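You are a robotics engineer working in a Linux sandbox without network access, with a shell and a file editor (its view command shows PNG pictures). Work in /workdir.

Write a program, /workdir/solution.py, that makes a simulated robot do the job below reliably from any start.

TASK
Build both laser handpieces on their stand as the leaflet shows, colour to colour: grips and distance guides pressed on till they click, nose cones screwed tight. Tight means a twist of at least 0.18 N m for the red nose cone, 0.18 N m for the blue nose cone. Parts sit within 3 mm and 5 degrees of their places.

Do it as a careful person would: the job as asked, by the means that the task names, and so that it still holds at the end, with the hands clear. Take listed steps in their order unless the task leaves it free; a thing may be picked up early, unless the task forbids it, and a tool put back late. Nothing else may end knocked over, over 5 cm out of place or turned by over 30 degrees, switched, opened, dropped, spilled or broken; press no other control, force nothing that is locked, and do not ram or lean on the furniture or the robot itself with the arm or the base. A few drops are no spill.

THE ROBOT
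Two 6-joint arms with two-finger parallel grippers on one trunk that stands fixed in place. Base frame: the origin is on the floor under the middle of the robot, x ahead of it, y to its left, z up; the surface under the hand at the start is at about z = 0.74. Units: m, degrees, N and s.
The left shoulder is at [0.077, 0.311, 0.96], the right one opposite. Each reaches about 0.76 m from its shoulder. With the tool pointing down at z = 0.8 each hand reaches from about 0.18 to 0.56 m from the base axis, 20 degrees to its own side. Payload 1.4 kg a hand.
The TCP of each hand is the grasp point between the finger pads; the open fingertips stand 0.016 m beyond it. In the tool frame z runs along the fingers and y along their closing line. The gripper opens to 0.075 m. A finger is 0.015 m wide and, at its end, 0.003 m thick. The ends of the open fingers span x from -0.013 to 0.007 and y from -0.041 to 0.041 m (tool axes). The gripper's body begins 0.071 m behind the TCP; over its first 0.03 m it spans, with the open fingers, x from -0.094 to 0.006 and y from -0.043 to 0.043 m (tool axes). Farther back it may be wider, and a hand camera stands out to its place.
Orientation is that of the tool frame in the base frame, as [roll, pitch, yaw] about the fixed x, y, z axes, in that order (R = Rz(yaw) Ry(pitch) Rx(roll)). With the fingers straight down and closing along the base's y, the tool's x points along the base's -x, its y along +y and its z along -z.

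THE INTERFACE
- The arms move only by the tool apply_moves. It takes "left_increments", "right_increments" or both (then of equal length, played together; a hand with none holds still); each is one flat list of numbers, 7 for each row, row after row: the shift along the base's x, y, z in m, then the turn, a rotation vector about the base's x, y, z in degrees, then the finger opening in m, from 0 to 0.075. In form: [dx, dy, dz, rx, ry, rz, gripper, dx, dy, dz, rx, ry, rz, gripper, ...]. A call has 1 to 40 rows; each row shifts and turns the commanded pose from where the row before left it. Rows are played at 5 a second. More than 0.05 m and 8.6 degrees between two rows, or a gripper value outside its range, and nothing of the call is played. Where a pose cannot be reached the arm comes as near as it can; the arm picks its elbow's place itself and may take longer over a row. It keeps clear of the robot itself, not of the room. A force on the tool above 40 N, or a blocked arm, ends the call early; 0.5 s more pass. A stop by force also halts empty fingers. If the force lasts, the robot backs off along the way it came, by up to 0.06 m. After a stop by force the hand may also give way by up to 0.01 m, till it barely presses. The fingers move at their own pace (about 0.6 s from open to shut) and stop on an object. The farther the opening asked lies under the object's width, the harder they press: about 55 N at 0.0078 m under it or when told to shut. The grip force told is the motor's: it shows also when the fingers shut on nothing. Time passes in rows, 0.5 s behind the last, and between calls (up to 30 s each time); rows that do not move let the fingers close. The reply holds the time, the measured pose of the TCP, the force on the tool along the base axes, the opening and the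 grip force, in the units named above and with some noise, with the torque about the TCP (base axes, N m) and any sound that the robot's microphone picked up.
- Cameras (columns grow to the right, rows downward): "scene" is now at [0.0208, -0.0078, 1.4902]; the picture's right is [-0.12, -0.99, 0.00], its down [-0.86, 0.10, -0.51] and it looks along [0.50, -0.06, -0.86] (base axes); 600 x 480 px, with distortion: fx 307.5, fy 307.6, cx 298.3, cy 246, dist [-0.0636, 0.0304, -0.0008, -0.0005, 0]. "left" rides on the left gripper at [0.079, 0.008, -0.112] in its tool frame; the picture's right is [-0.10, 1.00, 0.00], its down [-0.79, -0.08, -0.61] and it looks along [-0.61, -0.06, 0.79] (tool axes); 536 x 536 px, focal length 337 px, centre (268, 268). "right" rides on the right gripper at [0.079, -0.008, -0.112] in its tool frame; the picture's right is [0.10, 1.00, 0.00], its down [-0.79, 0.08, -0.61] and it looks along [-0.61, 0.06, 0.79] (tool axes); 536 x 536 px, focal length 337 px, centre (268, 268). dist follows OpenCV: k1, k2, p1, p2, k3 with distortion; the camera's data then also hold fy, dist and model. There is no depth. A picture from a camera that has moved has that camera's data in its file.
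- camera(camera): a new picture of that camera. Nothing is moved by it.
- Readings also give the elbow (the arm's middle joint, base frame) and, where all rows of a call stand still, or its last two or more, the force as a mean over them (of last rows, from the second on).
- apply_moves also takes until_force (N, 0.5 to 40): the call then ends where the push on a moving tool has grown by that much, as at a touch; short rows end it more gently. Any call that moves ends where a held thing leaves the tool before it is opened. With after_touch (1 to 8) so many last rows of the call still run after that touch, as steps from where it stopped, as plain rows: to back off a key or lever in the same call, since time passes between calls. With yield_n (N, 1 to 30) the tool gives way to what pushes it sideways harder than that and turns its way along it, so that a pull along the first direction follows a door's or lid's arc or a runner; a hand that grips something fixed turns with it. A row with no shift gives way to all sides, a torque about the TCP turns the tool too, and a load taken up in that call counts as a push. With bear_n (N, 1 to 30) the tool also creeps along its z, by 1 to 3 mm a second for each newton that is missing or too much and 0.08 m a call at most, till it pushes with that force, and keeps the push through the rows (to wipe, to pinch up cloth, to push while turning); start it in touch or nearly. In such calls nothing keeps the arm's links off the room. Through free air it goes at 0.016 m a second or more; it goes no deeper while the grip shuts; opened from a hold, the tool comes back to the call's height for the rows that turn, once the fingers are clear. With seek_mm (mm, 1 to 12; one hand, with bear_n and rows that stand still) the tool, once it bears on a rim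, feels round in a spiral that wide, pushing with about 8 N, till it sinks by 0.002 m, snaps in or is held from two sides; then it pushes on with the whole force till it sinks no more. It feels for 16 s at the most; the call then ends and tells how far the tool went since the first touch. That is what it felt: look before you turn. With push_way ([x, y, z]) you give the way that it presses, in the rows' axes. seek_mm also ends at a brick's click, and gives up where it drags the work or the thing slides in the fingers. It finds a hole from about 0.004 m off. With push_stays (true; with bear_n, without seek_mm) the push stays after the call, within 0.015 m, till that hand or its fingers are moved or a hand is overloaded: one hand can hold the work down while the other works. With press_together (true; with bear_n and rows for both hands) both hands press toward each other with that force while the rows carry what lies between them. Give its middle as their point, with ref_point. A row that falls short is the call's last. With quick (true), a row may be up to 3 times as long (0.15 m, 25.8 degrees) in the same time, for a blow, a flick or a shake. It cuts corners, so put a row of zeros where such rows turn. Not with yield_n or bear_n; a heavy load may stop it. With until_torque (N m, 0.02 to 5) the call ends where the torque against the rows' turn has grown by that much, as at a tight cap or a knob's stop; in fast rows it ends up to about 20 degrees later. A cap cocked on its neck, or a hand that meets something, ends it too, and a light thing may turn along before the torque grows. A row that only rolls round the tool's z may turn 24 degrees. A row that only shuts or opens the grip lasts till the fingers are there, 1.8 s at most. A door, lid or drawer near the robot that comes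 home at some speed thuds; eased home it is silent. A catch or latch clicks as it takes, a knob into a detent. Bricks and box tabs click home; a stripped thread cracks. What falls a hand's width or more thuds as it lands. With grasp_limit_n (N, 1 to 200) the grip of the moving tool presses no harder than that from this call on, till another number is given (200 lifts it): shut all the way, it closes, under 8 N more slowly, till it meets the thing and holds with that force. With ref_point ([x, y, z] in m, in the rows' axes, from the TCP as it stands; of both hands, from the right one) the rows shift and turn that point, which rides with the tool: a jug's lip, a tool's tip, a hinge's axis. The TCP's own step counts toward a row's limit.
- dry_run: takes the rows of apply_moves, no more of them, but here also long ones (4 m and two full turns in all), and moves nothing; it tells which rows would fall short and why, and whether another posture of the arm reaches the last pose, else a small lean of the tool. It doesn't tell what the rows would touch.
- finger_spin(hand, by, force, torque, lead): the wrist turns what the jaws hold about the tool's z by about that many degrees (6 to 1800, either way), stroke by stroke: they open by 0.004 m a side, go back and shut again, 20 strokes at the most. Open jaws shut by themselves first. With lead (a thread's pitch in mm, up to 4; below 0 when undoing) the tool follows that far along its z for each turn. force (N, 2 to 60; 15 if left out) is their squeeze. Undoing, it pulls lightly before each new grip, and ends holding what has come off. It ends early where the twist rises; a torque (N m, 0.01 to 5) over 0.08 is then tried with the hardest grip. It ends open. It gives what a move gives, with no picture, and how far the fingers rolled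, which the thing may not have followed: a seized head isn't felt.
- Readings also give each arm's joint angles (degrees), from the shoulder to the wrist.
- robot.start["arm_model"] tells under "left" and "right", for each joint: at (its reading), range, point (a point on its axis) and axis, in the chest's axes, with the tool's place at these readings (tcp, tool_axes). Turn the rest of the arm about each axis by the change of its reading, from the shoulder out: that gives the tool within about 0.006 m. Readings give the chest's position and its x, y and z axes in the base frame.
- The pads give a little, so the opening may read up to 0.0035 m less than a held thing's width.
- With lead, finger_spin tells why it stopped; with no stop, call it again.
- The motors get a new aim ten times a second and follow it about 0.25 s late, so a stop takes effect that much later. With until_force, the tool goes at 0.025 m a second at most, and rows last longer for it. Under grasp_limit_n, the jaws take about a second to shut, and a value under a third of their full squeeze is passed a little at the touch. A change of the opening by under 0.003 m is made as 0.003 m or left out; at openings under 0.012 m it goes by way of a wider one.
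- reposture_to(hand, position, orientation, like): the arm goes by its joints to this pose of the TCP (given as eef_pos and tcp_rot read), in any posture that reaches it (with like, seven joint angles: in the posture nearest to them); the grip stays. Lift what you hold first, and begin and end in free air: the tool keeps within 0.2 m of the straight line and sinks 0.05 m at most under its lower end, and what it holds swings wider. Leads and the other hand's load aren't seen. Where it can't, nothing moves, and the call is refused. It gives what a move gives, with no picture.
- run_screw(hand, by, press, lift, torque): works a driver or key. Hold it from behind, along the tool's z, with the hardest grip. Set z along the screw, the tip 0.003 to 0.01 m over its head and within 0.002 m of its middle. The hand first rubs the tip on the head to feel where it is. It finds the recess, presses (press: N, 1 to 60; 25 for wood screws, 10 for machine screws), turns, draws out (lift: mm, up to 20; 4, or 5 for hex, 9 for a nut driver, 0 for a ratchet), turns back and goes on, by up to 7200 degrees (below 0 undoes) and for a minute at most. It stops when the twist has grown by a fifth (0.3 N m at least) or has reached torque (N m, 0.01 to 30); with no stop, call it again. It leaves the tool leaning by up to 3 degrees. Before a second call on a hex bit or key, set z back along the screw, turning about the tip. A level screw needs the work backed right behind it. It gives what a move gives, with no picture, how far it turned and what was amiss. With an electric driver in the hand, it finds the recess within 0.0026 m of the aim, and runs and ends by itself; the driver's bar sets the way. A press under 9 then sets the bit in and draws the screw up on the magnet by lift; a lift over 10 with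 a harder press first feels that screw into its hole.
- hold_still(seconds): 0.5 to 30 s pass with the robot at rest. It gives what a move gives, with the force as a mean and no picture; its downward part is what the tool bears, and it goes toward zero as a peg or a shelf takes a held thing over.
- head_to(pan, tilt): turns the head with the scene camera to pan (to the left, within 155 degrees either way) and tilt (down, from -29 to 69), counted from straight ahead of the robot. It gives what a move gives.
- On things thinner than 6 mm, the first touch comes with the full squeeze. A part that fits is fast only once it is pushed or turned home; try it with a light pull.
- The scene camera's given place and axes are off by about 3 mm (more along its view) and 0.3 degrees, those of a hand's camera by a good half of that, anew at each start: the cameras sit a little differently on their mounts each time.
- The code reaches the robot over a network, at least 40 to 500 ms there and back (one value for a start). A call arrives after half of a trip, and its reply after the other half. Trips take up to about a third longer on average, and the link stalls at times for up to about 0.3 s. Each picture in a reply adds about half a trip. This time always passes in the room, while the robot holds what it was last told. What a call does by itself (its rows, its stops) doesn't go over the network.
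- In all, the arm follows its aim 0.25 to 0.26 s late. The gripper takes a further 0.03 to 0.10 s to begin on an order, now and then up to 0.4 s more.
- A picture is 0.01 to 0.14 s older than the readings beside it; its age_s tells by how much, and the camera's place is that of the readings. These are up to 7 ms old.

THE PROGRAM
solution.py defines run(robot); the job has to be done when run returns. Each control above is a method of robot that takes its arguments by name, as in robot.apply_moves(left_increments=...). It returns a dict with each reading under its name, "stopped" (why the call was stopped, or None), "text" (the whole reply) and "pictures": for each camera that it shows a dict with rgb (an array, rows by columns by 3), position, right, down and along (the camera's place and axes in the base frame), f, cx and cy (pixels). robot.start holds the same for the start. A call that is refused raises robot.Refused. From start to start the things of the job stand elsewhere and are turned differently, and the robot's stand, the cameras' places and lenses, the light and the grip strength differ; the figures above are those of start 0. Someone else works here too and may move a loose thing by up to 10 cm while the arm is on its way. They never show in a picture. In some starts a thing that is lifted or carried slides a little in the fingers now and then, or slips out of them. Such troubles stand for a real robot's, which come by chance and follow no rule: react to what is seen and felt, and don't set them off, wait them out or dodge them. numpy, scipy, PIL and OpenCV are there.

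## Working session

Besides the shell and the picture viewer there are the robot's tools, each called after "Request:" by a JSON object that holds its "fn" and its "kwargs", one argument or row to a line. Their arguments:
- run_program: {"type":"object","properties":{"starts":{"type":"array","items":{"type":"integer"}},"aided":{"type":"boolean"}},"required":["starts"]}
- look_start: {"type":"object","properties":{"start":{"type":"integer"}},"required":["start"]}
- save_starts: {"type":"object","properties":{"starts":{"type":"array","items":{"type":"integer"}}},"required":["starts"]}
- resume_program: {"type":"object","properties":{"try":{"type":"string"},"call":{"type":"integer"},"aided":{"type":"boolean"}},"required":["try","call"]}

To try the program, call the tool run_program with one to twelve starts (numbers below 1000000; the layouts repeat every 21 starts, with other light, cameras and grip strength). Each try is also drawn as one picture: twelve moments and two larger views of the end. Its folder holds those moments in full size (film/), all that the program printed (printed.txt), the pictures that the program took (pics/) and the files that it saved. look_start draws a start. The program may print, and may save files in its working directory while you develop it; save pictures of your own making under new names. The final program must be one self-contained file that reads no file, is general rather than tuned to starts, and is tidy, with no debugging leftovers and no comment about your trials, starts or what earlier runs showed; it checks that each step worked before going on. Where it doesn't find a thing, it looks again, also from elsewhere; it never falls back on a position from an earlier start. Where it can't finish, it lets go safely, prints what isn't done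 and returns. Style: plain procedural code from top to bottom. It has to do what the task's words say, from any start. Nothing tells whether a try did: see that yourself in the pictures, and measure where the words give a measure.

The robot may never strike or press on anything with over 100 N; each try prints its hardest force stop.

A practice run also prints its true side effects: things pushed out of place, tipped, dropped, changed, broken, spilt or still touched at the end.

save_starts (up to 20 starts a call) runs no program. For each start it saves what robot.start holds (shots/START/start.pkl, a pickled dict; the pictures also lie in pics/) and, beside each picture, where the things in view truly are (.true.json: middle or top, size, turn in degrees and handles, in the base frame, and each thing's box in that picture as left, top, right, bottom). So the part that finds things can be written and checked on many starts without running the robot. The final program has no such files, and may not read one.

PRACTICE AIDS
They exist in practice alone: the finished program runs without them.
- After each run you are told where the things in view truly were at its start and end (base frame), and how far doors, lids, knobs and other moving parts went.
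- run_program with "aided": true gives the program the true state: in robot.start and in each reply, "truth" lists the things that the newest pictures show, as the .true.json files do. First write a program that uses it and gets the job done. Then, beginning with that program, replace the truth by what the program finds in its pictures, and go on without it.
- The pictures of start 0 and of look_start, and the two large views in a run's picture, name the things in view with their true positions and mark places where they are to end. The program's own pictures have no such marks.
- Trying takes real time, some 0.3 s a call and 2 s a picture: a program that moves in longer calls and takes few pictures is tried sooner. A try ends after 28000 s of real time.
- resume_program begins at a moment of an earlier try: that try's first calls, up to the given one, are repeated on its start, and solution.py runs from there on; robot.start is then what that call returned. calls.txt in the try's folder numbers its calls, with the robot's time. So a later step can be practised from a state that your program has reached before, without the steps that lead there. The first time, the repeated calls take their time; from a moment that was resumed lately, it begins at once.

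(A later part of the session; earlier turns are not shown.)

```bash
cd /workdir && cat src/c_see.py
```

```text
# ---------------------------------------------------------------- the parts (sizes in mm)

def band(radius, heights, angles=(-50, 0, 50)):
    return [(radius, height, angle) for height in heights for angle in angles]


AROUND = tuple(range(0, 360, 30))
# Edges round a part's axis: their angles from the side that faces the eye, and whether they show from above and from below.
ARCS = {"near": (np.linspace(-66, 66, 17), True, True), "far": (np.linspace(105, 255, 17), True, False),
        "foot": (np.linspace(-66, 66, 17), True, False), "brow": (np.linspace(-66, 66, 17), False, True),
        "round": (np.arange(0, 360, 7.5), True, False), "under": (np.arange(0, 360, 10), False, True)}
KINDS = {
    "ring": Record(title="ring of the stand", radius=30, girth=20, height=26, hub=13, solid=[(20, 0, 7), (9.4, 7, 26)],
                   tinted=band(25.5, [0], AROUND[:5] + AROUND[8:]),
                   plain=band(35, [0], AROUND) + band(15, [7], AROUND[::2]),
                   edges=[("round", 29.9, 0, "tint"), ("far", 19.5, 6.8), ("near", 20, 6.8), ("wall", 9.4, 9, 9.4, 23),
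                          ("far", 8, 25.7), ("near", 8, 26.1)]),
    "grip": Record(title="grip", radius=17.4, girth=17.5, height=97, hub=48, solid=[(17.4, 0, 85), (14.3, 85, 97)],
                   tinted=band(17.4, [68, 75, 82]),
                   plain=band(17.4, [10, 35, 57], [0]) + band(23, [70, 80], [-90, 90]),
                   edges=[("wall", 17.35, 66, 17.35, 84, "tint"), ("wall", 17.3, 2, 17.3, 63), ("wall", 14.3, 87, 14.3, 96),
                          ("near", 17.4, 64.7, "tint"), ("near", 14.3, 85.4, "tint"), ("near", 17.4, 20), ("foot", 17.4, 0),
                          ("under", 17, 0)]),
    "cone": Record(title="nose cone", radius=19.5, girth=19.5, height=52, hub=15, solid=[(19.4, 0, 28), (17, 28, 36), (11.9, 36, 52)],
                   tinted=band(18.8, [22], [-60, -30, 0, 30, 60]),
                   plain=band(19.5, [11]) + band(17, [33]) + band(25, [22], [-90, 90]),
                   edges=[("near", 18.8, 18.6, "tint"), ("near", 18.8, 25.5, "tint"), ("wall", 19.3, 2, 19.3, 17),
                          ("wall", 18.25, 27, 15.5, 39), ("wall", 11.9, 42, 11.9, 50), ("far", 11.6, 51.3),
                          ("near", 15.2, 39.8), ("foot", 19.4, 0), ("under", 19.2, 0), ("under", 14.8, 0)]),
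    "focus": Record(title="focus lens", radius=10.75, girth=11, height=25, hub=12.5, solid=[(10.75, 0, 25)],
                    tinted=band(10.75, [15, 21]),
                    plain=band(10.75, [4], [-30, 30]) + band(16, [14, 22], [-90, 90]),
                    edges=[("wall", 10.75, 1, 10.75, 24), ("near", 10.75, 11.5), ("foot", 10.75, 0), ("brow", 10.6, 24.7),
                           ("far", 10.3, 25), ("round", 7.6, 24.6), ("under", 10.6, 0)]),
    "tip": Record(title="tip lens", radius=8.75, girth=9, height=15, hub=7.5, solid=[(8.75, 0, 15)],
                  tinted=band(8.75, [3.5, 10.5]),
                  plain=band(14, [3, 11], [-90, 90]) + band(14, [0], [-30, 30]),
                  edges=[("wall", 8.72, 1, 8.72, 13), ("foot", 8.75, 0), ("round", 6.3, 15.2),
                         ("brow", 8.6, 14.7), ("under", 8.6, 0)]),
    "guide": Record(title="distance guide", radius=16, girth=16, height=54, hub=12, solid=[(16, 0, 25)],
                    tinted=band(16, [4, 11, 18], [-60, 0, 60]),
                    plain=band(21, [5, 17], [-90, 90]) + band(22, [0], [-30, 30]),
                    edges=[("wall", 16, 1, 16, 21, "tint"), ("foot", 16, 0, "tint"), ("far", 15, 25.4),
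                           ("round", 6.7, 25.5), ("brow", 15.7, 24.5, "tint"), ("under", 15.8, 0), ("under", 12.2, 0)])}


# ---------------------------------------------------------------- seeing

def prepare(view):
    """Adds the linear colours, the colour maps and the mask of the own hand to a view."""
    rgb = view.rgb.astype(np.float32)
    view.soft = cv2.GaussianBlur((rgb / 255) ** 2, (0, 0), 0.7)
    r, g, b = cv2.split(cv2.GaussianBlur(rgb, (0, 0), 0.7))
    yellow = np.clip((np.minimum(g, 0.9 * r) - b) / (g + 25), 0, 1)
    wood = np.minimum(cv2.medianBlur(np.uint8(255 * yellow), 91) / np.float32(255), 0.4)
    view.tint = {"red": np.clip(((r - np.maximum(g, b)) / (r + 25) - 0.33) / 0.22, 0, 1),
                 "blue": np.clip(((b - np.maximum(r, 0.8 * g)) / (b + 25) - 0.2) / 0.2, 0, 1),
                 "gold": np.clip((yellow - np.maximum(wood + 0.12, 0.2)) / (0.2 - 0.25 * wood), 0, 1)}
    view.hidden = hand_mask(view)
    return view


def without(view, parts):
    """A copy of a view with the known parts wiped from its colour maps."""
    tint = {colour: image.copy() for colour, image in view.tint.items()}
    for part in parts:
        heights = [h for _, h, _ in part.kind.tinted]
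        ends = part.foot + MM * np.outer([min(heights) - 4, min(max(heights) + 15, part.kind.height)], part.axis)
        spoke = unit(np.cross(part.axis, view.eye - part.foot)) * (part.kind.radius + 2) * MM
        points = np.array([end + turn(np.radians(angle) * part.axis) @ spoke for end in ends for angle in AROUND])
        if ((points - view.eye) @ view.axes[:, 2] > 0.03).all():
            cv2.fillConvexPoly(tint[part.colour], cv2.convexHull(np.int32(project(view, points))), 0)
    return Record(**{**vars(view), "tint": tint})


def sample(image, pixels):
    flat = pixels.reshape(-1, 2).astype(np.float32)
    padded = np.pad(flat, ((0, -len(flat) % 1024), (0, 0))).reshape(-1, 1024, 2)
    values = cv2.remap(image, padded, None, cv2.INTER_LINEAR, borderMode=cv2.BORDER_REPLICATE)
    return values.reshape((-1,) + image.shape[2:])[:len(flat)].reshape(pixels.shape[:-1] + image.shape[2:])


def in_sight(view, pixels, border=3):
    height, width = view.hidden.shape
    x, y = np.round(pixels[..., 0]).astype(int), np.round(pixels[..., 1]).astype(int)
    inside = (x >= border) & (x < width - border) & (y >= border) & (y < height - border)
    return inside & ~view.hidden[np.clip(y, 0, height - 1), np.clip(x, 0, width - 1)]


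def likeness(views, kind, colour, feet, axes=UP):
    """How well the colours in the views agree with a part at each of the feet (1 at best)."""
    r, h, angle = np.array(kind.tinted + kind.plain, float).T
    own = MM * np.c_[r * np.cos(np.radians(angle)), r * np.sin(np.radians(angle)), h]
    total, weights, axes = np.zeros(len(feet)), np.full(len(feet), 0.3), axes + 0 * feet
    for view in views:
        across = unit(np.cross(axes, view.eye - feet))
        pixels = project(view, feet[:, None] + own @ np.stack([np.cross(across, axes), across, axes], 1))
        seen = in_sight(view, pixels)
        weight = (seen.mean(1) > 0.8) * np.minimum(1, 0.3 / np.linalg.norm(view.eye - feet, axis=1)) ** 2
        tinted, plain = np.split(sample(view.tint[colour], pixels) * seen, [len(kind.tinted)], axis=1)
        total += weight * (tinted.mean(1) - 1.2 * np.sqrt(np.mean(plain ** 2, 1)))
        weights += weight
    return total / weights


def box(*sides):
    """Offsets on a grid, given for x, y and z as (reach, step) in mm."""
    return MM * np.array(list(itertools.product(*(np.arange(-reach, reach + 0.01, step) for reach, step in sides))))


def underside(kind, axis):
    """How far below its foot a part with this axis reaches."""
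    return MM * max(r * np.linalg.norm(axis[:2]) - h * axis[2] for r, *ends in kind.solid for h in ends)


def tinted_height(kind):
    return MM * np.mean([h for _, h, _ in kind.tinted])


def search(views, kind, colour, floor, axis=UP, count=4):
    """The likeliest (likeness, foot) of a part with this axis that rests on something at about the height `floor`."""
    spot, guesses = tinted_height(kind) * axis, []
    for view in views:
        _, _, sizes, middles = cv2.connectedComponentsWithStats(np.uint8((view.tint[colour] > 0.5) & ~view.hidden))
        rays = camera_rays(view, middles[1:][sizes[1:, cv2.CC_STAT_AREA] > 25]) @ view.axes.T
        rays = rays[rays[:, 2] < -0.15]
        guesses += list(view.eye + rays * ((floor + underside(kind, axis) + spot[2] - view.eye[2]) / rays[:, 2:]) - spot)
    feet = (np.reshape(guesses, (-1, 1, 3)) + box((16, 8), (16, 8), (0, 1))).reshape(-1, 3)
    feet = np.unique(np.round(feet[(np.abs(feet[:, :2] - [0.48, 0]) < [0.3, 0.65]).all(1)] / 0.004), axis=0) * 0.004
    scores, found = likeness(views, kind, colour, feet, axis) if len(feet) else [], []
    while len(found) < count and len(feet):
        near = feet[scores.argmax()] + box((8, 2), (8, 2), (9, 3))
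        fine = likeness(views, kind, colour, near, axis)
        found.append((fine.max(), near[fine >= fine.max() - 0.04].mean(0)))
        apart = np.linalg.norm((feet - found[-1][1])[:, :2], axis=1) > 0.02
        feet, scores = feet[apart], scores[apart]
    return sorted(found, key=lambda item: -item[0])


def outline(edges, foot, axis, eye):
    """Points on the visible edges of a turned part, a second point outside each, and the edge that each belongs to."""
    rise = (eye - foot) @ axis
    far = np.linalg.norm(eye - foot - rise * axis)
    front = (eye - foot - rise * axis) / far
    across = np.cross(axis, front)
    rows = []
    for number, (form, *size) in enumerate(edges):
        if form != "wall" and not ARCS[form][1 if rise > size[1] * MM else 2]:
            continue
        if form == "wall":
            r0, h0, r1, h1 = np.array(size[:4]) * MM
            share = np.tile(np.linspace(0, 1, int((size[3] - size[1]) / 1.2) + 2), 2)
            r, h, slope = r0 + share * (r1 - r0), h0 + share * (h1 - h0), (r1 - r0) / (h1 - h0)
            angle = np.arccos(np.clip((r + slope * (rise - h)) / far, -1, 1)) * np.repeat([1, -1], len(share) // 2)
            along, outward = np.c_[slope + 0 * r, 1 + 0 * r, 0 * r], np.c_[1 + 0 * r, 0 * r]
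        else:
            angle = np.radians(ARCS[form][0])
            r, h = size[0] * MM + 0 * angle, size[1] * MM + 0 * angle
            along = np.c_[0 * r, 0 * r, 1 + 0 * r]
        rows.append(np.c_[r, h, angle, along, number + 0 * r])
    r, h, angle, d_r, d_h, d_angle, number = np.concatenate(rows).T[..., None]
    out = np.cos(angle) * front + np.sin(angle) * across
    return foot + r * out + h * axis, d_r * out + d_h * axis + d_angle * np.cross(axis, out), number[:, 0].astype(int)


def covered(eye, points, parts):
    """Which of the points are hidden from the eye by one of the parts."""
    hidden = np.zeros(len(points), bool)
    for part in parts:
        start, rays = eye - part.foot, points - eye
        rise, climb = start @ part.axis, rays @ part.axis + 1e-9
        start, rays = start - rise * part.axis, rays - np.outer(climb, part.axis)
        for radius, *ends in MM * np.array(part.kind.solid):
            enter, leave = np.sort(np.clip([(end - rise) / climb for end in ends], 0, 1), axis=0)
            share = np.clip(-rays @ start / np.sum(rays ** 2, 1), enter, leave)
            hidden |= (leave > enter) & (np.linalg.norm(start + share[:, None] * rays, axis=1) < radius + MM)
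    return hidden


def edge_offsets(view, edges, colour, foot, axis, reach, others=()):
    """Looks across each predicted edge point for the edge in the picture.

    Returns the points, the picture normals, how far off the edge lies (pixels) and how clear it is (0 to 1)."""
    points, tangents, number = outline(edges, foot, axis, view.eye)
    pixels = project(view, points)
    normals = unit(project(view, points + 1e-4 * tangents) - pixels + 1e-12) @ np.array([[0, 1], [-1, 0]])
    steps = np.arange(-reach - 1.5, reach + 1.6, 0.5)
    line = pixels[:, None] + steps[:, None] * normals[:, None]
    colours, tint = sample(view.soft, line), sample(view.tint[colour], line)
    contrast = np.linalg.norm(colours[:, 2:] - colours[:, :-2], axis=2)[:, 1:-1]
    light = np.linalg.norm(colours[:, 4:] + colours[:, :-4], axis=2) + 0.05
    tinted = np.array([edge[-1] == "tint" for edge in edges])[number]
    gate = np.where(tinted[:, None], np.abs(tint[:, 4:] - tint[:, :-4]), 1.0)
    peak = (contrast[:, 1:-1] >= contrast[:, 2:]) & (contrast[:, 1:-1] > contrast[:, :-2])
    clear = np.clip(contrast / light / 0.09, 0, 1) ** 2 * np.clip(gate / 0.4, 0, 1)
    score = peak * (clear * (contrast / light) ** 0.3 * np.exp(-0.5 * (steps[2:-2] / reach) ** 2))[:, 1:-1]
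    best, each = score.argmax(1) + 1, np.arange(len(points))
    low, top, high = (contrast[each, best + k] for k in (-1, 0, 1))
    offset = steps[2:-2][best] + 0.25 * (high - low) / np.maximum(2 * top - low - high, 1e-9)
    seen = in_sight(view, line[:, [0, -1]]).all(1) & ((points - view.eye) @ view.axes[:, 2] > 0.03)
    seen &= ~covered(view.eye, points, others)
    found = score.max(1) > 0
    return points[seen], normals[seen], np.where(found, offset, 0)[seen], (found * clear[each, best])[seen], number[seen]


def leeway(across, up, lean=0.0, spin=0.0):
    """The ways (shift and turn) in which a part may be off a first guess: mm and degrees."""
    return np.diag(np.r_[MM * across, MM * across, MM * up, np.radians([lean, lean, spin])])


def fit_part(views, edges, colour, foot, axis=UP, ways=leeway(5, 5), reach=5.0, others=()):
    """Fits a turned part's foot point and axis to the edges in the views. Each of the `ways` is one standard deviation."""
    x, first_foot, first_axis = np.zeros(len(ways)), foot, axis
    for window in [reach, reach, max(reach * 0.6, 2), max(reach * 0.6, 2), 2.0, 2.0, 1.5, 1.5]:
        normal, pull, support, count = np.eye(len(ways)), -x, 0.0, 0
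        for view in views:
            if np.abs(project(view, foot + np.outer([0, 0.03, 0.08], axis)) - view.centre).max(1).min() > 300:
                continue
            points, normals, offsets, clear, _ = edge_offsets(view, edges, colour, foot, axis, window, others)
            if len(points) < 8:
                continue
            shift = np.stack([np.sum((project(view, points + 1e-5 * d) - project(view, points)) * normals, 1) / 1e-5
                              for d in np.eye(3)], 1)
            jacobian = np.c_[shift, np.cross(points - foot, shift)] @ ways.T
            weight = clear / (1 + (offsets / (0.4 * window)) ** 2)
            normal += (jacobian.T * weight) @ jacobian
            pull += (jacobian.T * weight) @ offsets
            support, count = support + np.sum(clear * (np.abs(offsets) < 1)), count + len(points)
        x = x + np.linalg.solve(normal, pull)
        foot, axis = first_foot + x @ ways[:, :3], turn(x @ ways[:, 3:]) @ first_axis
    return Record(foot=foot, axis=axis, share=support / max(count, 1), support=support,
                  doubt=ways.T @ np.linalg.inv(normal) @ ways)
```

```bash
cd /workdir && cat src/d_plan.py src/e_find.py
```

```text
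# ---------------------------------------------------------------- keeping clear

def lattice(corners, step):
    """Points on the lines between all pairs of the corners, about `step` mm apart."""
    points = np.concatenate([np.linspace(a, b, 40) for a, b in itertools.combinations(np.array(corners, float), 2)])
    return MM * points[np.unique(np.round(points / step), axis=0, return_index=True)[1]]


FINGER_POINTS = np.concatenate([MM * np.array(FINGER[0])] + [lattice(piece, step) for piece, step in zip(FINGER, (9, 16, 24))])
HAND_POINTS = np.concatenate([
    lattice(BODY, 24),
    lattice([(x, y, z) for x, z in ((55, -107), (67, -96), (81, -100), (91, -115), (80, -127)) for y in (-22, 22)], 14),
    lattice([(-14, 0, -110), (60, 0, -110)], 12),
    lattice([(-44 + 34 * np.cos(a), 34 * np.sin(a), z) for a in np.arange(0, 6, 1.047) for z in (-92, -230)], 30)])
PAD = np.array([2.0, 0.0, 11.0]) * MM                      # the point between the fingertips that a part's axis passes


def clearance(job, arm, position, axes, opening, skip=(), load=None):
    """How far the hand and its load keep from the parts, the table and the arm's own foot."""
    finger = FINGER_POINTS + [0, opening / 2, 0]
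    own = np.concatenate([finger, finger * [1, -1, 1], HAND_POINTS])
    points, margin = position + own @ axes.T, np.zeros(len(own))
    eye = position + axes @ arm.eye - arm.points[0]
    least = min(points[own[:, 2] < -0.02, 2].min() - job.table - 0.004,
                np.linalg.norm(eye[:2]) - np.interp(eye[2], [-0.04, 0.01], [0.165, 0.09]))
    if load is not None:
        points = np.r_[points, position + (load.own + np.outer([0, 0.02, 0.04], load.own_axis)) @ axes.T]
        margin = np.r_[margin, [load.kind.radius * MM] * 3]
    for part in job.parts:
        if part.foot is not None and part is not arm.held:
            first = 2 * len(finger) if any(part is other for other in skip) else 0
            last = -3 if first and load is not None else None
            away = points[first:last] - part.foot
            along = away @ part.axis
            side = np.linalg.norm(away - np.outer(along, part.axis), axis=1) - margin[first:last] - part.kind.girth * MM
            least = min(least, np.max([side, along - part.kind.height * MM, -along], axis=0).min())
    return least


def grasps(job, arm, point, opening, pitch, skip):
    """Rates the headings from which the hand can hold a point with this pitch. Returns (cost, yaw), the best first."""
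    straight, rated = heading(point - arm.points[0]), []
    for swing in (0, 12, -12, 25, -25, 40, -40, 55, -55):
        axes = tool_axes(straight + swing, pitch)
        position = point - axes @ PAD
        room = min(motors_for(arm, position + lift, axes, arm.home)[1] for lift in (0.012 * level(straight), 0.045 * UP))
        if room > 3:
            gap = clearance(job, arm, position, axes, opening, skip)
            rated.append((abs(swing) / 25 + max(0, 12 - room) / 3 + (max(0, 0.022 - gap) / 0.006) ** 2, straight + swing))
    return sorted(rated) or [(np.inf, straight)]


def route(job, arm, position, axes):
    """The joint angles along a clear way to a pose: up, across and down. None where there is no such way."""
    start, start_axes = tool_pose(arm)
    base, options = arm.points[0] * [1, 1, 0], []
    for top, back in itertools.product((0.0, 0.03, 0.06, 0.1, 0.15), (0.0, 0.06, 0.12)):
        height = max(start[2], position[2]) + top
        ends = [np.r_[p[:2], height] - back * unit((p - base) * [1, 1, 0]) for p in (start, position)]
        for corners in ([start, *ends, position], [start, ends[0], position, position], [start, start, ends[1], position]):
            options.append((np.linalg.norm(np.diff(corners, axis=0), axis=1).sum(), corners))
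    best, ease = (-np.inf, None), max(0.02, 0.015 - clearance(job, arm, start, start_axes, arm.width, load=arm.held))
    for _, corners in sorted(options, key=lambda option: option[0]):
        stops = list(zip(corners, (start_axes, start_axes, axes, axes)))
        gap, way = np.inf, [arm.q]
        for p, r in (pose for a, b in zip(stops, stops[1:]) for pose in between(*a, *b, 0.02)):
            q, r, room = reach_for(arm, p, r, way[-1])
            allowed = max(0, ease - 0.5 * np.linalg.norm(p - start), 0.02 - 0.5 * np.linalg.norm(p - position))
            gap = min(gap, clearance(job, arm, p, r, arm.width, load=arm.held) + allowed) if room > 0 else -np.inf
            if gap <= best[0]:
                break
            way.append(q)
        else:
            best = (gap, way[1:])
        if best[0] > 0.022:
            break
    note('route', best[0])
    return best[1] if best[0] > 0.008 else None


def travel(job, arm, position, axes):
    """Takes the hand to a pose by a clear way. Tells whether it got there."""
    way = route(job, arm, position, axes)
    return way is not None and follow(job, arm, way)


# ---------------------------------------------------------------- finding the parts

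SURVEY = [(0.40, 0.40, 0.98, 5, 5), (0.42, 0.22, 0.96, -10, 10), (0.40, 0.04, 0.97, -35, 15),
          (0.44, 0.04, 0.94, -10, 45), (0.42, 0.12, 0.92, -55, 40), (0.42, 0.28, 0.92, 0, 45),
          (0.42, 0.40, 0.93, -40, 30)]

SEARCH = [(0.26, 0.05), (0.36, 0.2), (0.36, 0.36), (0.32, 0.52), (0.4, 0.05), (0.5, 0.18), (0.5, 0.34), (0.47, 0.52),
          (0.54, 0.04), (0.63, 0.16), (0.64, 0.32), (0.6, 0.48)]


def rest_pose(arm):
    return np.array([0.33, SIDE[arm.hand] * 0.42, 0.98]), tool_axes(0, 30)


def park(job, arm):
    position, axes = rest_pose(arm)
    return np.linalg.norm(tool_pose(arm)[0] - position) < 0.03 or travel(job, arm, position, axes)


def survey(job, arm):
    views, side = [], SIDE[arm.hand]
    for x, y, z, yaw, pitch in SURVEY:
        move(job, arm, np.array([x, side * y, z]), tool_axes(side * yaw, pitch), 0.03)
        views.append(look(job, arm))
    move(job, arm, *rest_pose(arm), 0.03)
    return views


def overview(job, arm, spot, swing=0):
    """Looks down on a spot from well above the parts. Gives a list of that view, empty if it can't."""
    for far, pitch in itertools.product((0.17, 0.23, 0.29), (20, 30, 40)):
        axes = tool_axes(heading(spot - arm.points[0]) + swing, pitch)
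        position = spot - far * axes[:, 2]
        if motors_for(arm, position, axes, arm.home)[1] > 4 and clearance(job, arm, position, axes, OPEN) > 0.025:
            return [look(job, arm)] if park(job, job.arms[OTHER[arm.hand]]) and travel(job, arm, position, axes) else []
    return []


def middle(part):
    return part.foot + part.kind.hub * MM * part.axis


def summit(part):
    return part.foot[2] + MM * (part.kind.height * max(part.axis[2], 0) + part.kind.radius * np.linalg.norm(part.axis[:2]))


def seat_of(part, base):
    return base.foot + FITS[part.name].seat * MM * UP


def restack(job):
    """Sets the places of the mounted parts from those of the rings."""
    for part in job.parts:
        if part.base is not None:
            part.foot, part.axis = seat_of(part, part.base), UP


def placed(job, but=None):
    return [part for part in job.parts if part.foot is not None and part is not but]


def part_of(job, name, colour):
    return next(part for part in job.parts if part.name == name and part.colour == colour)


def stack_at(job, base):
    return [part for part in placed(job) if np.linalg.norm((part.foot - base.foot)[:2]) < 0.01]


def postures(job, part, anyhow):
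    """The floor heights and axes with which a part may rest: upright, or after a fall also otherwise and on the stand."""
    if part.name == "ring" or not anyhow:
        return [(job.table + (0.019 if part.name == "ring" else 0.003), UP)]
    dip = np.radians(16 if part.name == "cone" else 0)
    lying = [np.cos(dip) * level(yaw) - np.sin(dip) * UP for yaw in range(0, 360, 20)]
    return list(itertools.product(job.table + np.array([0.003, 0.019]), [UP] + lying + [-UP] * (part.name == "focus")))


def candidates(job, views, part, anyhow):
    """Fits of a part to the views at places that no other part takes, the best first."""
    kind, others, likely, fits = part.kind, placed(job, part), [], []
    views = [without(view, others) for view in views] if anyhow else views
    for floor, axis in postures(job, part, anyhow):
        for score, foot in search(views, kind, part.colour, floor, axis):
            centre = foot + kind.hub * MM * axis
            free = all(np.linalg.norm((centre - middle(other))[:2]) > (0.032 if other.mounted else 0.016) for other in others)
            likely += [(score, foot, axis)] * bool((free or part.mounted) and score > 0.2)
    for score, foot, axis in sorted(likely, key=lambda item: -item[0] - 0.3 * abs(item[2][2]))[:16]:
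        lying = abs(axis[2]) < 0.9
        ways = leeway(5, 4, 3, 10) if lying else leeway(5, 5)
        axes = [turn(np.radians(angle) * UP) @ axis for angle in ([0, -4, 4, -8, 8, 180] if lying else [0])]
        fit = best_fit(views, part, [(foot + tinted_height(kind) * (axis - other), other) for other in axes], ways, others)
        if fit.share < 0.6 and score > 0.4:
            fit = best_fit(views, part, [(fit.foot + shift, fit.axis) for shift in box((3, 6), (3, 6), (3, 6))], ways, others)
        axes = np.array([fit.axis] + [-fit.axis] * bool(lying))
        fit.score = likeness(views, kind, part.colour, fit.foot + tinted_height(kind) * (fit.axis - axes), axes).max()
        fit.middle = fit.foot + kind.hub * MM * fit.axis
        fits += [fit] * bool(fit.score > (0.1 if fit.axis[2] > 0.9 else 0.3))
    return sorted(fits, key=lambda fit: -fit.share ** 2 * (1 + fit.score) * fit.support ** 0.5)


def find(job, views, part, anyhow=False):
    """Sets a part's place from several views. Tells whether they show it."""
    fits = [fit for fit in candidates(job, views, part, anyhow) if fit.share > 0.45 and fit.support > 110]
    if fits:
        part.foot, part.axis, part.last = fits[0].foot, fits[0].axis, fits[0].middle
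        note('find', part.name, part.colour, part.foot * 1000, part.axis, fits[0].share, fits[0].support)
    return bool(fits)


def look_for(job, part):
    """Looks for a part where it was last, then all over the table, and at each likely spot from three sides."""
    grid = [np.array([x, side * y, job.table]) for x, y in SEARCH for side in (1, -1)]
    for spot in [part.last] + sorted(grid, key=lambda spot: np.linalg.norm(spot - part.last)):
        views = overview(job, job.arms[HANDS[int(spot[1] < 0)]], spot)
        likely = []
        for place in [fit.middle for fit in candidates(job, views, part, True) if fit.share > 0.35] + [spot] * (spot is part.last):
            likely += [place] * all(np.linalg.norm(place - other) > 0.05 for other in likely)
        for place in likely[:2]:
            arm = job.arms[HANDS[int(place[1] < 0)]]
            if find(job, [view for swing in (45, 0, -45) for view in overview(job, arm, place, swing)], part, True):
                return True
    return False


def check_loose(job, view):
    """Forgets the places of the loose parts that the view should show, but doesn't. Tells whether all are there."""
    for part in placed(job):
        points, others = part.foot + MM * np.outer([h for _, h, _ in part.kind.tinted], part.axis), placed(job, part)
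        if part.mounted or np.linalg.norm(part.foot - view.eye) > 0.45 or covered(view.eye, points, others).any():
            continue
        if in_sight(view, project(view, points[:, None] + box((25, 25), (25, 25), (0, 1)))).all():
            score = likeness([view], part.kind, part.colour, part.foot + box((6, 2), (6, 2), (0, 1)), part.axis).max()
            note('   there', part.name, part.colour, score)
            if score < 0.2:
                see_loose(job, view, part)
    return len(placed(job)) == len(job.parts)


def best_fit(views, part, starts, ways, others=()):
    """Fits a part to the views from each (foot, axis) of the starts, and gives the fit that most edges agree with."""
    return max((fit_part(views, part.kind.edges, part.colour, foot, axis, ways, others=others) for foot, axis in starts),
               key=lambda fit: fit.support)


def see_loose(job, view, part):
    """Finds a loose part in one view near where it was. Tells whether it is there."""
    feet = part.foot + box((14, 2), (14, 2), (0, 1))
    scores = likeness([view], part.kind, part.colour, feet, part.axis)
    starts = [(foot, part.axis) for foot in (part.foot, feet[scores >= scores.max() - 0.03].mean(0))]
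    fit = best_fit([view], part, starts, leeway(3, 0.5, 0, 3), placed(job, part))
    note('loose', (fit.foot - part.foot) * 1000, fit.share, scores.max())
    part.foot, part.axis = fit.foot if fit.share > 0.4 else None, fit.axis
    return fit.share > 0.4


def see_stack(job, view, base):
    """Measures where the stack of a mounted part stands for the arm that took the view. Tells whether it shows at all."""
    starts = [(foot, UP) for foot in base.foot + box((3, 3), (3, 3), (0, 1))]
    fit = best_fit([view], base, starts, leeway(3, 0.7), placed(job, base))
    shift = fit.foot - base.foot
    note('stack', base.name, shift * 1000, fit.share, fit.support)
    if fit.share > 0.5 and fit.support > 35 and np.linalg.norm(shift) < 0.009:
        for part in stack_at(job, base):
            part.foot = part.foot + shift * part.mounted
    return fit.share > 0.25


def see_held(arm, view):
    """Measures how the held part lies in the fingers. Tells whether it is seen there."""
    part, axes = arm.held, view.tool_axes
    pad, lever, axis, across = view.tool + axes @ PAD, axes @ (part.own - PAD), axes @ part.own_axis, axes[:, 1]
    frame = np.array([np.cross(across, axis), across, axis])
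    turns = frame * np.radians([[0.3], [min(3, part.kind.height / 15)], [0.3]])
    ways = np.r_[np.c_[frame * [[MM], [0.3 * MM], [3 * MM]], np.zeros((3, 3))], np.c_[np.cross(turns, lever), turns]]
    fit = None
    for slides, angles in ((box((0, 1), (0, 1), (4, 2)), [0]), (box((6, 6), (0, 1), (24, 4)), [0, 10, -10, 22, -22])):
        tilts = [turn(np.radians(angle) * across) for angle in angles]
        found = best_fit([view], part, [(pad + slide + tilt @ lever, tilt @ axis) for slide in slides @ frame for tilt in tilts], ways)
        fit = found if fit is None or found.share > fit.share + 0.12 else fit
        if fit.share > 0.65:
            break
    own, own_axis = axes.T @ (fit.foot - view.tool), axes.T @ fit.axis
    note('held', frame @ axes @ (own - part.own) * 1000, np.degrees(np.cross(part.own_axis, own_axis))[1], fit.share, len(slides))
    if fit.share > 0.42:
        part.own, part.own_axis = own, own_axis
    part.foot, part.axis = view.tool + axes @ part.own, axes @ part.own_axis
    return fit.share > 0.42


def see_gap(job, view, part, base):
    """How far above its seat a part stands on its base. Infinite where it isn't seen there."""
    see_stack(job, view, base)
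    seat = seat_of(part, base)
    fit = best_fit([view], part, [(seat + h * MM * UP, UP) for h in range(0, 13, 3)], leeway(0.5, 3), placed(job, part))
    note('gap', (fit.foot - seat) * 1000, fit.share, tru(job, part))
    return fit.foot[2] - seat[2] if fit.share > 0.4 else np.inf


def check_seat(job, arm, part, base):
    """The gap under a part that has been let go, as seen from where the hand stands or else from other sides."""
    gap = see_gap(job, look(job, arm), part, base)
    for swing in (25, -25):
        if gap == np.inf:
            gap = min([gap] + [see_gap(job, view, part, base) for view in overview(job, arm, seat_of(part, base), swing)])
    return gap
```

```bash
cd /workdir && head -c 29000 src/f_work.py
```

```text
# ---------------------------------------------------------------- handling a part

# The leaflet's steps: what the part goes on; above that one's foot, the heights of rim and seat; the gap over the seat
# at which the part is in; and how high above its own foot it is best held, and may be held (mm).
FITS = {"grip": Record(base="ring", rim=26, seat=7.5, gap=10, hold=55, holds=(25, 82), clicks=True),
        "focus": Record(base="grip", rim=97, seat=85.3, gap=4, hold=21.5, holds=(16, 29), clicks=False),
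        "cone": Record(base="grip", rim=97, seat=85, gap=9, hold=17, holds=(3, 26), clicks=False),
        "tip": Record(base="cone", rim=52, seat=46, gap=3, hold=15.5, holds=(11.5, 20), clicks=False),
        "guide": Record(base="cone", rim=52, seat=40, gap=7, hold=18, holds=(5, 28), clicks=True)}


def wide(part, spare):
    """The opening that leaves `spare` metres on either side of a part."""
    return min(OPEN, 2 * (part.kind.girth * MM + spare))


def fallen(part):
    return part.axis[2] < 0.9


def plan(job, part, base):
    """The arm, the tool axes with which to take a part, and the heading and pitch with which to mount it. None if none."""
    fit, options = FITS[part.name], []
    height = fit.hold * MM * UP
    for arm, pitch in itertools.product(job.arms.values(), range(15, 58, 5)):
        if part.foot[1] * SIDE[arm.hand] > -0.15:
            take = grasps(job, arm, part.foot + height, wide(part, 0.013), pitch, stack_at(job, part))[0]
            put = grasps(job, arm, seat_of(part, base) + height, wide(part, 0.008), pitch, stack_at(job, base))[0]
            options.append((take[0] + put[0] + pitch / 15, arm, tool_axes(take[1], pitch), put[1], pitch))
    best = min(options, key=lambda option: option[0])
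    note('plan', best[0], best[1].hand, heading(-best[2][:, 0]), *best[3:])
    return best[1:] if best[0] < 18 else None


def has_part(arm):
    """Whether the fingers stand as wide as their part."""
    return -0.0035 < arm.width - 2 * arm.held.kind.radius * MM < 0.002


def holds(arm):
    """Whether the fingers have their part at a spot by which it can be mounted."""
    part, (low, high) = arm.held, FITS[arm.held.name].holds
    height = (PAD - part.own) @ part.own_axis
    return has_part(arm) and low < height / MM < high and np.linalg.norm(PAD - part.own - height * part.own_axis) < 0.009


def grab(job, arm, part):
    """Shuts the fingers on a part and lifts it a little. They let a fallen one be if they have a tray's rim with it."""
    (position, axes), opening = tool_pose(arm), arm.grip
    set_grip(job, arm, 0.0)
    if fallen(part) and arm.width > (2 * part.kind.radius - 0.3) * MM:
        note('too wide', arm.width * 1000)
        part.higher += 0.004
        set_grip(job, arm, opening)
        back_off(job, arm, part)
        return False
    part.own, part.own_axis = axes.T @ (part.foot - position) * [1, 0, 1], unit(axes.T @ part.axis * [1, 0, 1])
    arm.held, part.higher, part.tried = part, 0.0, []
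    return move(job, arm, position + 0.025 * UP, axes) and arm.width > 0.008


def grip_point(part, axes, opening):
    """Where the fingers take a part: an upright one at its usual height, a fallen one near its middle, above the floor."""
    if not fallen(part):
        return part.foot + FITS[part.name].hold * MM * UP
    point = part.foot + (max(part.kind.hub, 11) + part.along) * MM * part.axis
    lowest = part.foot[2] - underside(part.kind, part.axis) + 0.0105 + abs(axes[2, 1]) * opening / 2
    return np.r_[point[:2], max(point[2], lowest) + part.higher]


def pick(job, arm, part, axes, opening):
    """Closes in on a loose part, looking at it twice, and takes it. Tells whether the fingers hold something."""
    if not park(job, job.arms[OTHER[arm.hand]]):
        return False
    arm.grip, point = opening, grip_point(part, axes, opening)
    for go, lift in ((travel, max(0.035, summit(part) + 0.018 - point[2])), (move, 0.01)):
        if not (go(job, arm, point + lift * UP - axes @ PAD, axes) and see_loose(job, look(job, arm), part)):
            return False
        point = grip_point(part, axes, opening)
    for _ in range(3):
        for lift in (0.006, 0.0025):
            nudge(job, arm, PAD, point + lift * UP, axes)
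        if settle(job, arm, PAD, point, axes, 1.2 * MM):
            break
        move(job, arm, point + 0.012 * UP - axes @ PAD, axes)
    note('grasp', off_goal(arm, PAD, point) * 1000)
    return grab(job, arm, part)


def let_go(job, arm):
    """Opens the fingers and raises them clear of the part."""
    part, arm.held = arm.held, None
    position, axes = tool_pose(arm)
    part.foot = part.last = position + axes @ part.own
    part.axis = axes @ part.own_axis
    set_grip(job, arm, wide(part, 0.009))
    back_off(job, arm, part)


def back_off(job, arm, part):
    position, axes = tool_pose(arm)
    rise = max(summit(part) + 0.022 - (position + axes @ PAD)[2], 0.03)
    move(job, arm, position + rise * (UP - 0.3 * level(heading(-axes[:, 0]))), axes)


def upright(arm, yaw, pitch):
    """Tool axes near the given ones at which the held part stands upright."""
    axes = tool_axes(yaw, pitch)
    return turn(np.cross(axes @ arm.held.own_axis, UP)) @ axes


def press(job, arm, force, q=None):
    """Presses straight down with a force, from where the motors stand or from the motor angles q."""
    q = arm.q if q is None else q
    send(job, arm, [q + lead_for(arm, q, -force * UP)], 0.012, rest=2)
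    state(job, arm, arm.held.own, getattr(job, 'top', UP), 'press%d' % force)


def press_home(job, arm, base, top, axes):
    """Presses the part that has entered onto its seat, harder and harder if it has to click. Tells whether it is there."""
    part, fit, force = arm.held, FITS[arm.held.name], 5
    job.top = top
    press(job, arm, force, motors_for(arm, top + off_goal(arm, part.own, top)[2] * UP - axes @ part.own, axes)[0])
    for harder in (8, 11, 14, 17, 20, 23, 26, 29, 20, 30, 20, 32):
        if fit.clicks and not job.clicks and has_part(arm):
            force = harder
            press(job, arm, force)
    for lighter in [*range(force - 9, 1, -9), 1]:
        press(job, arm, lighter)
    if fit.clicks:
        return job.clicks > 0
    part.foot = top + off_goal(arm, part.own, top)
    felt, seen = part.foot[2] - seat_of(part, base)[2], see_gap(job, look(job, arm), part, base)
    return (seen if seen < np.inf else felt + MM) < fit.gap * MM


def lower(job, arm, top, axes):
    """Lowers the held part in small steps onto the point `top`, till it enters or stays on the rim."""
    own, stalled = arm.held.own, 0
    off = off_goal(arm, own, top)
    for _ in range(16):
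        aligned = np.linalg.norm(off[:2]) < 0.7 * MM + 0.15 * max(off[2], 0)
        height = off[2] - 3.5 * MM if aligned else max(off[2] - 2 * MM, min(off[2], 2 * MM))
        nudge(job, arm, own, top + height * UP, axes, 0.4)
        before, off = off, off_goal(arm, own, top)
        state(job, arm, own, top, 'down')
        stalled = stalled + 1 if off[2] < 1.5 * MM and before[2] - off[2] < 0.7 * MM else 0
        if off[2] < -1.5 * MM or stalled == 2 or not holds(arm):
            return


def feel_in(job, arm, top, depth, yaw):
    """Leans on the held part, then also rubs it about, till it has sunk by `depth`."""
    for down, rub in ((1.8, 0), (1.8, 0), (0, 1.0), (0, 1.5), (1.8, 2.0), (0, 2.0)):
        if off_goal(arm, arm.held.own, top)[2] < -depth or not holds(arm):
            return
        command = arm.command + lead_for(arm, arm.q, -down * UP)
        ways = [(0, 1), (1, 0), (0, -1), (-1, 0), (0, 1), (0, -1)] * (rub > 0)
        pushes = [rub * (4 * out * level(yaw) + 1.3 * left * level(yaw + 90)) for out, left in ways]
        send(job, arm, [command + lead_for(arm, arm.q, push) for push in pushes] + [command], 0.005, rest=1)
        state(job, arm, arm.held.own, top, 'feel%.1f' % rub)


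def insert(job, arm, base, yaw, pitch):
    """Brings the held part over its base and works it in. Tells whether it is in, and has clicked if it should."""
    part, fit = arm.held, FITS[arm.held.name]
    axes = upright(arm, yaw, pitch)
    if not travel(job, arm, base.foot + (fit.rim + 28) * MM * UP - axes @ part.own, axes):
        return False
    job.clicks = 0
    for radial in (0.0, 0.0, -1.2, 1.2, -2.4, 2.4):
        for _ in range(2):
            top = base.foot + fit.rim * MM * UP
            nudge(job, arm, part.own, top + np.clip(off_goal(arm, part.own, top)[2] - 0.006, 0.008, 0.022) * UP, axes, 0.5)
        view = look(job, arm)
        if not (see_held(arm, view) and holds(arm)):
            return False
        if not see_stack(job, view, base):
            job.stand_seen = False
            return False
        axes, top = upright(arm, yaw, pitch), base.foot + fit.rim * MM * UP + radial * MM * level(yaw)
        depth = (fit.rim - fit.seat - fit.gap + 1) * MM
        lower(job, arm, top, axes)
        feel_in(job, arm, top, depth, yaw)
        if not holds(arm):
            return fit.clicks and job.clicks > 0
        if off_goal(arm, part.own, top)[2] < -depth + 1.5 * MM:
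            if press_home(job, arm, base, top, axes):
                return True
        press(job, arm, 0)
        move(job, arm, top + 0.02 * UP - axes @ part.own, axes, 0.005)
    return False


# ---------------------------------------------------------------- screwing

def strokes(job, point, skip):
    """The arm, the pitch and the headings, in clockwise order, of the longest stroke that can be made round a point."""
    options = []
    for arm, pitch in itertools.product(job.arms.values(), range(15, 56, 5)):
        run, near = [], np.linalg.norm(tool_pose(arm)[0] - point) < 0.15
        for yaw in heading(point - arm.points[0]) + np.arange(66, -67, -6):
            axes = tool_axes(yaw, pitch)
            position = point - axes @ PAD
            free = motors_for(arm, position, axes, arm.home)[1] > 5 and clearance(job, arm, position, axes, 0.056, skip) > 0.014
            run = run + [yaw] if free else []
            options.append((len(run) - pitch / 6 + 3 * near, arm, pitch, run))
    return max(options, key=lambda option: option[0])[1:]


def swing(job, arm, point, poses, **options):
    """Turns the hand round the point between its fingertips."""
    way = [arm.q]
    for axes in poses:
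        way.append(motors_for(arm, point - axes @ PAD, axes, way[-1])[0])
    return follow(job, arm, way[1:], **options)


def screw(job, cone, base):
    """Turns the cone down its thread, stroke by stroke, till a new stroke meets the full twist at once."""
    arm, pitch, yaws = strokes(job, base.foot + 0.096 * UP, stack_at(job, base))
    poses, turned, stops = [tool_axes(yaw, pitch) for yaw in yaws], 0.0, 0
    note('strokes', arm.hand, pitch, yaws[0], yaws[-1], tru(job, cone), tru(job, base))
    arm.grip, axes = 0.06, poses[len(poses) // 2]
    if not (park(job, job.arms[OTHER[arm.hand]]) and travel(job, arm, base.foot + 0.16 * UP - axes @ PAD, axes)):
        return False
    see_stack(job, look(job, arm), base)
    move(job, arm, base.foot + 0.102 * UP - axes @ PAD, axes)
    see_stack(job, look(job, arm), base)
    for _ in range(60):
        point = base.foot + (101 - min(turned / 180, 6)) * MM * UP
        swing(job, arm, point, [axes for _, axes in between(point, tool_pose(arm)[1], point, poses[0], 1)])
        settle(job, arm, PAD, point, poses[0], 2 * MM)
        set_grip(job, arm, 0.0)
        start, gripped = tool_pose(arm)[1], abs(arm.width - 2 * cone.kind.radius * MM) < 0.004
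        swing(job, arm, point, poses[1:], force=3, until_torque=0.45 if stops else 0.36)
        angle = -np.degrees(turn_of(tool_pose(arm)[1] @ start.T))[2]
        turned, stops = turned + angle, (stops + 1) * bool(job.reply["stopped"] and gripped)
        note('stroke', stops, angle, turned, job.reply[arm.hand + "_ft_torque"][2], arm.width * 1000, tru(job, cone), tru(job, base))
        set_grip(job, arm, 0.054)
        tight = angle < 8 and stops >= (2 if turned > 900 else 5)
        if tight or turned > 1800:
            break
    back_off(job, arm, cone)
    return tight and check_seat(job, arm, cone, base) < 3 * MM


# ---------------------------------------------------------------- after a mishap

def free_spots(job, arm):
    """Spots of the table near the arm, where its wrist can tilt both ways, with a cost for lying near trays or stand."""
    taken = np.array(job.taken + [middle(other) for other in placed(job, arm.held)])[:, :2]
    spots = [np.r_[(arm.points[0] + far * level(-SIDE[arm.hand] * yaw))[:2], job.table]
             for far in (0.37, 0.34, 0.4) for yaw in (49, 43, 55, 37, 31, 61)]
    return [((max(0.14 - np.linalg.norm(taken - spot[:2], axis=1).min(), 0) / 0.005) ** 2, spot) for spot in spots]


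def steady(kind):
    """The tilt (degrees) from which a part settles upright when it is let go."""
    return min(0.7 * np.degrees(np.arctan2(kind.radius, kind.hub)), 30)


def free_room(job, arm, position, axes, opening, skip=()):
    """How far hand and wrist keep from things in a pose and just above it. Below zero where the arm can't take it."""
    (q, room), (_, room_above) = (motors_for(arm, position + lift * UP, axes, arm.home) for lift in (0, 0.04))
    if min(room, room_above) < 3:
        return -1.0
    tops = np.array([np.r_[middle(part)[:2], summit(part)] for part in placed(job, arm.held)])
    wrist = np.linalg.norm(forward(arm, q)[3][3:, None] - tops, axis=2).min() - 0.07
    return min(wrist, clearance(job, arm, position, axes, opening, skip))


def resting_pose(job, arm):
    """The tool pose that sets the held part on a free spot: upright if the hand can turn it so, else on its side."""
    part, options = arm.held, []
    for (cost, spot), pitch in itertools.product(free_spots(job, arm), range(-36, 71, 2)):
        axes = tool_axes(heading(spot - arm.points[0]), pitch)
        axis = axes @ part.own_axis
        position = spot + underside(part.kind, axis) * UP - axes @ part.own
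        position[2] += max(job.table + 0.008 - (position + axes @ PAD)[2], 0)
        tilt = np.degrees(np.arccos(np.clip(axis[2], -1, 1)))
        options.append((cost + (tilt if tilt < steady(part.kind) else 45 + abs(tilt - 90)), position, axes))
    for _, position, axes in sorted(options, key=lambda option: option[0]):
        if free_room(job, arm, position, axes, wide(part, 0.009)) > 0:
            return position, axes
    return tool_pose(arm)


def put_down(job, arm):
    part, (position, axes) = arm.held, tool_pose(arm)
    move(job, arm, position + 0.03 * UP, axes)
    position, axes = resting_pose(job, arm)
    note('put down', position * 1000, axes @ part.own_axis)
    if travel(job, arm, position + 0.04 * UP, axes) and move(job, arm, position + 0.004 * UP, axes, 0.005):
        press(job, arm, 4)
        press(job, arm, 2)
    let_go(job, arm)
    part.foot, part.last = None, np.r_[middle(part)[:2], job.table]


def rid(job, arm, base):
    """Frees the hand of the part that it holds. One that it has lost may have dropped onto its base."""
    part = arm.held
    set_grip(job, arm, 0.0)
    if arm.width > 0.008:
        put_down(job, arm)
        return
    note('lost it')
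    position, axes = tool_pose(arm)
    arm.held, part.foot, part.last = None, None, np.r_[position[:2], job.table]
    move(job, arm, position + 0.04 * UP, axes)
    set_grip(job, arm, OPEN)
    gap = see_gap(job, look(job, arm), part, base)
    if gap < np.inf:
        part.foot, part.axis = seat_of(part, base) + gap * UP, UP


def plan_righting(job, part):
    """The arm and the tool axes with which to take a fallen part so that it can best be turned upright. None if none."""
    opening, options, best = wide(part, 0.008), [], (30, None)
    arms = [arm for arm in job.arms.values() if part.foot[1] * SIDE[arm.hand] > -0.15]
    alongs = (0, 18, -18) if part.name == "grip" else (0,)
    for arm, pitch, off, roll in itertools.product(arms, range(-28, 57, 7), (0, 20, -20), (0, 12, -12, 24, -24)):
        straight = heading(part.foot - arm.points[0])
        for yaw in np.array([straight] if part.axis[2] < -0.9 else [heading(part.axis), heading(-part.axis)]) + off:
            axes = turn(np.radians(roll) * level(yaw)) @ tool_axes(yaw, pitch)
            own_axis = axes.T @ part.axis
            beyond = max(abs(np.degrees(np.arctan2(-own_axis[0], -own_axis[2])) - 16) - 44, 0)
            tried = sum(hand == arm.hand and np.linalg.norm(turn_of(axes @ other.T)) < 0.3 for hand, other in part.tried)
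            cost = 3 * (beyond > steady(part.kind)) + beyond / 40 + abs(off) / 12 + abs(roll) / 8 + 4 * tried
            options += [(cost + abs(along) / 12 + 30 * part.higher * abs(pitch), arm, axes, along) for along in alongs]
    for cost, arm, axes, part.along in sorted(options, key=lambda option: option[0]):
        if cost < best[0]:
            gap = free_room(job, arm, grip_point(part, axes, opening) - axes @ PAD, axes, opening, [part])
            best = min(best, (cost + (max(0, 0.012 - gap) / 0.003) ** 2, (arm, axes), part.along), key=lambda option: option[0])
    note('righting', best[0])
    if best[1] is not None:
        part.along = best[2]
        part.tried.append((best[1][0].hand, best[1][1]))
    return best[1]


# ---------------------------------------------------------------- the job

def find_lost(job):
    """Looks for all parts whose places aren't known. Tells whether it found them."""
    for part in job.parts:
        if (part.foot is None or part.name == "ring" and not job.stand_seen) and not look_for(job, part):
            print("The %s %s can't be found." % (part.colour, part.kind.title))
            return False
    job.stand_seen = True
    restack(job)
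    return True


def mount(job, part, base):
    """Puts one part on its base, trying anew after a mishap. Tells whether it sits there, fastened."""
    note('=====', part.name, part.colour)
    job.tag = part.name
    for _ in range(16):
        if not find_lost(job):
            return False
        righting = fallen(part)
        how = plan_righting(job, part) if righting else plan(job, part, base)
        if how is None:
            return False
        arm, axes, *put = how
        if not all(check_loose(job, view) for view in overview(job, arm, part.foot)):
            continue
        taken = pick(job, arm, part, axes, wide(part, 0.008 if righting else 0.013)) and see_held(arm, look(job, arm))
        if righting or not (taken and holds(arm) and insert(job, arm, base, *put)):
            if arm.held is not None:
                rid(job, arm, base)
            continue
        let_go(job, arm)
        gap = 0.0 if FITS[part.name].clicks else check_seat(job, arm, part, base)
        part.foot, part.axis = seat_of(part, base) + gap * UP if gap < np.inf else None, UP
        if gap < (10 if part.name == "cone" else 2.5) * MM:
            part.foot, part.base, part.mounted = seat_of(part, base), base, True
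            return part.name != "cone" or screw(job, part, base) or screw(job, part, base)
    return False


def make_job(robot):
    job = Record(robot=robot, arms={hand: make_arm(robot.start, hand) for hand in HANDS}, table=0.74, taken=[], clicks=0,
                 stand_seen=True)
    job.parts = [Record(name=name, kind=kind, colour="gold" if name == "tip" else colour, foot=None, axis=UP,
                        last=np.array([0.5, 0.0, job.table]), mounted=name == "ring", base=None,
                        along=0, higher=0.0, tried=[])
                 for name, kind in KINDS.items() for colour in COLOURS]
    return job


def get_to_know(job):
    """Surveys the table with both hand cameras, calibrates the arms on these views and finds the parts in them."""
    views = [view for arm in job.arms.values() for view in survey(job, arm)]
    calibrate(job.arms, views)
    job.taken = [part.foot for part in job.parts if find(job, views, part)]
    floors = [part.foot[2] for part in placed(job) if not part.mounted]
    if floors:
        job.table = np.median(floors) - 0.004


def build(job, steps):
    """Works through the leaflet, and strikes what is done from the steps. Of a pair, the one farther from its arm is first."""
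    for name, fit in FITS.items():
        if not find_lost(job):
            return
        pair = [part for part in job.parts if part.name == name]
        shoulder = job.arms[HANDS[int(pair[0].foot[1] + pair[1].foot[1] < 0)]].points[0]
        for colour in sorted(COLOURS, key=lambda colour: -np.linalg.norm(part_of(job, "ring", colour).foot - shoulder)):
            part = next(part for part in pair if part.colour in (colour, "gold") and not part.mounted)
            if not mount(job, part, part_of(job, fit.base, colour)):
                return
            steps.remove((name, colour))


def run(robot):
    job, steps = make_job(robot), list(itertools.product(FITS, COLOURS))
    try:
        get_to_know(job)
        build(job, steps)
    except robot.Refused as refusal:
        print("The robot refused a move:", refusal)
    for arm in job.arms.values():
        if arm.held is not None:
            put_down(job, arm)
        park(job, arm)
    for name, colour in steps:
        print("Not done: the %s of the %s handpiece." % (KINDS[name].title, colour))
    if not steps:
        print("Both handpieces are built.")
```

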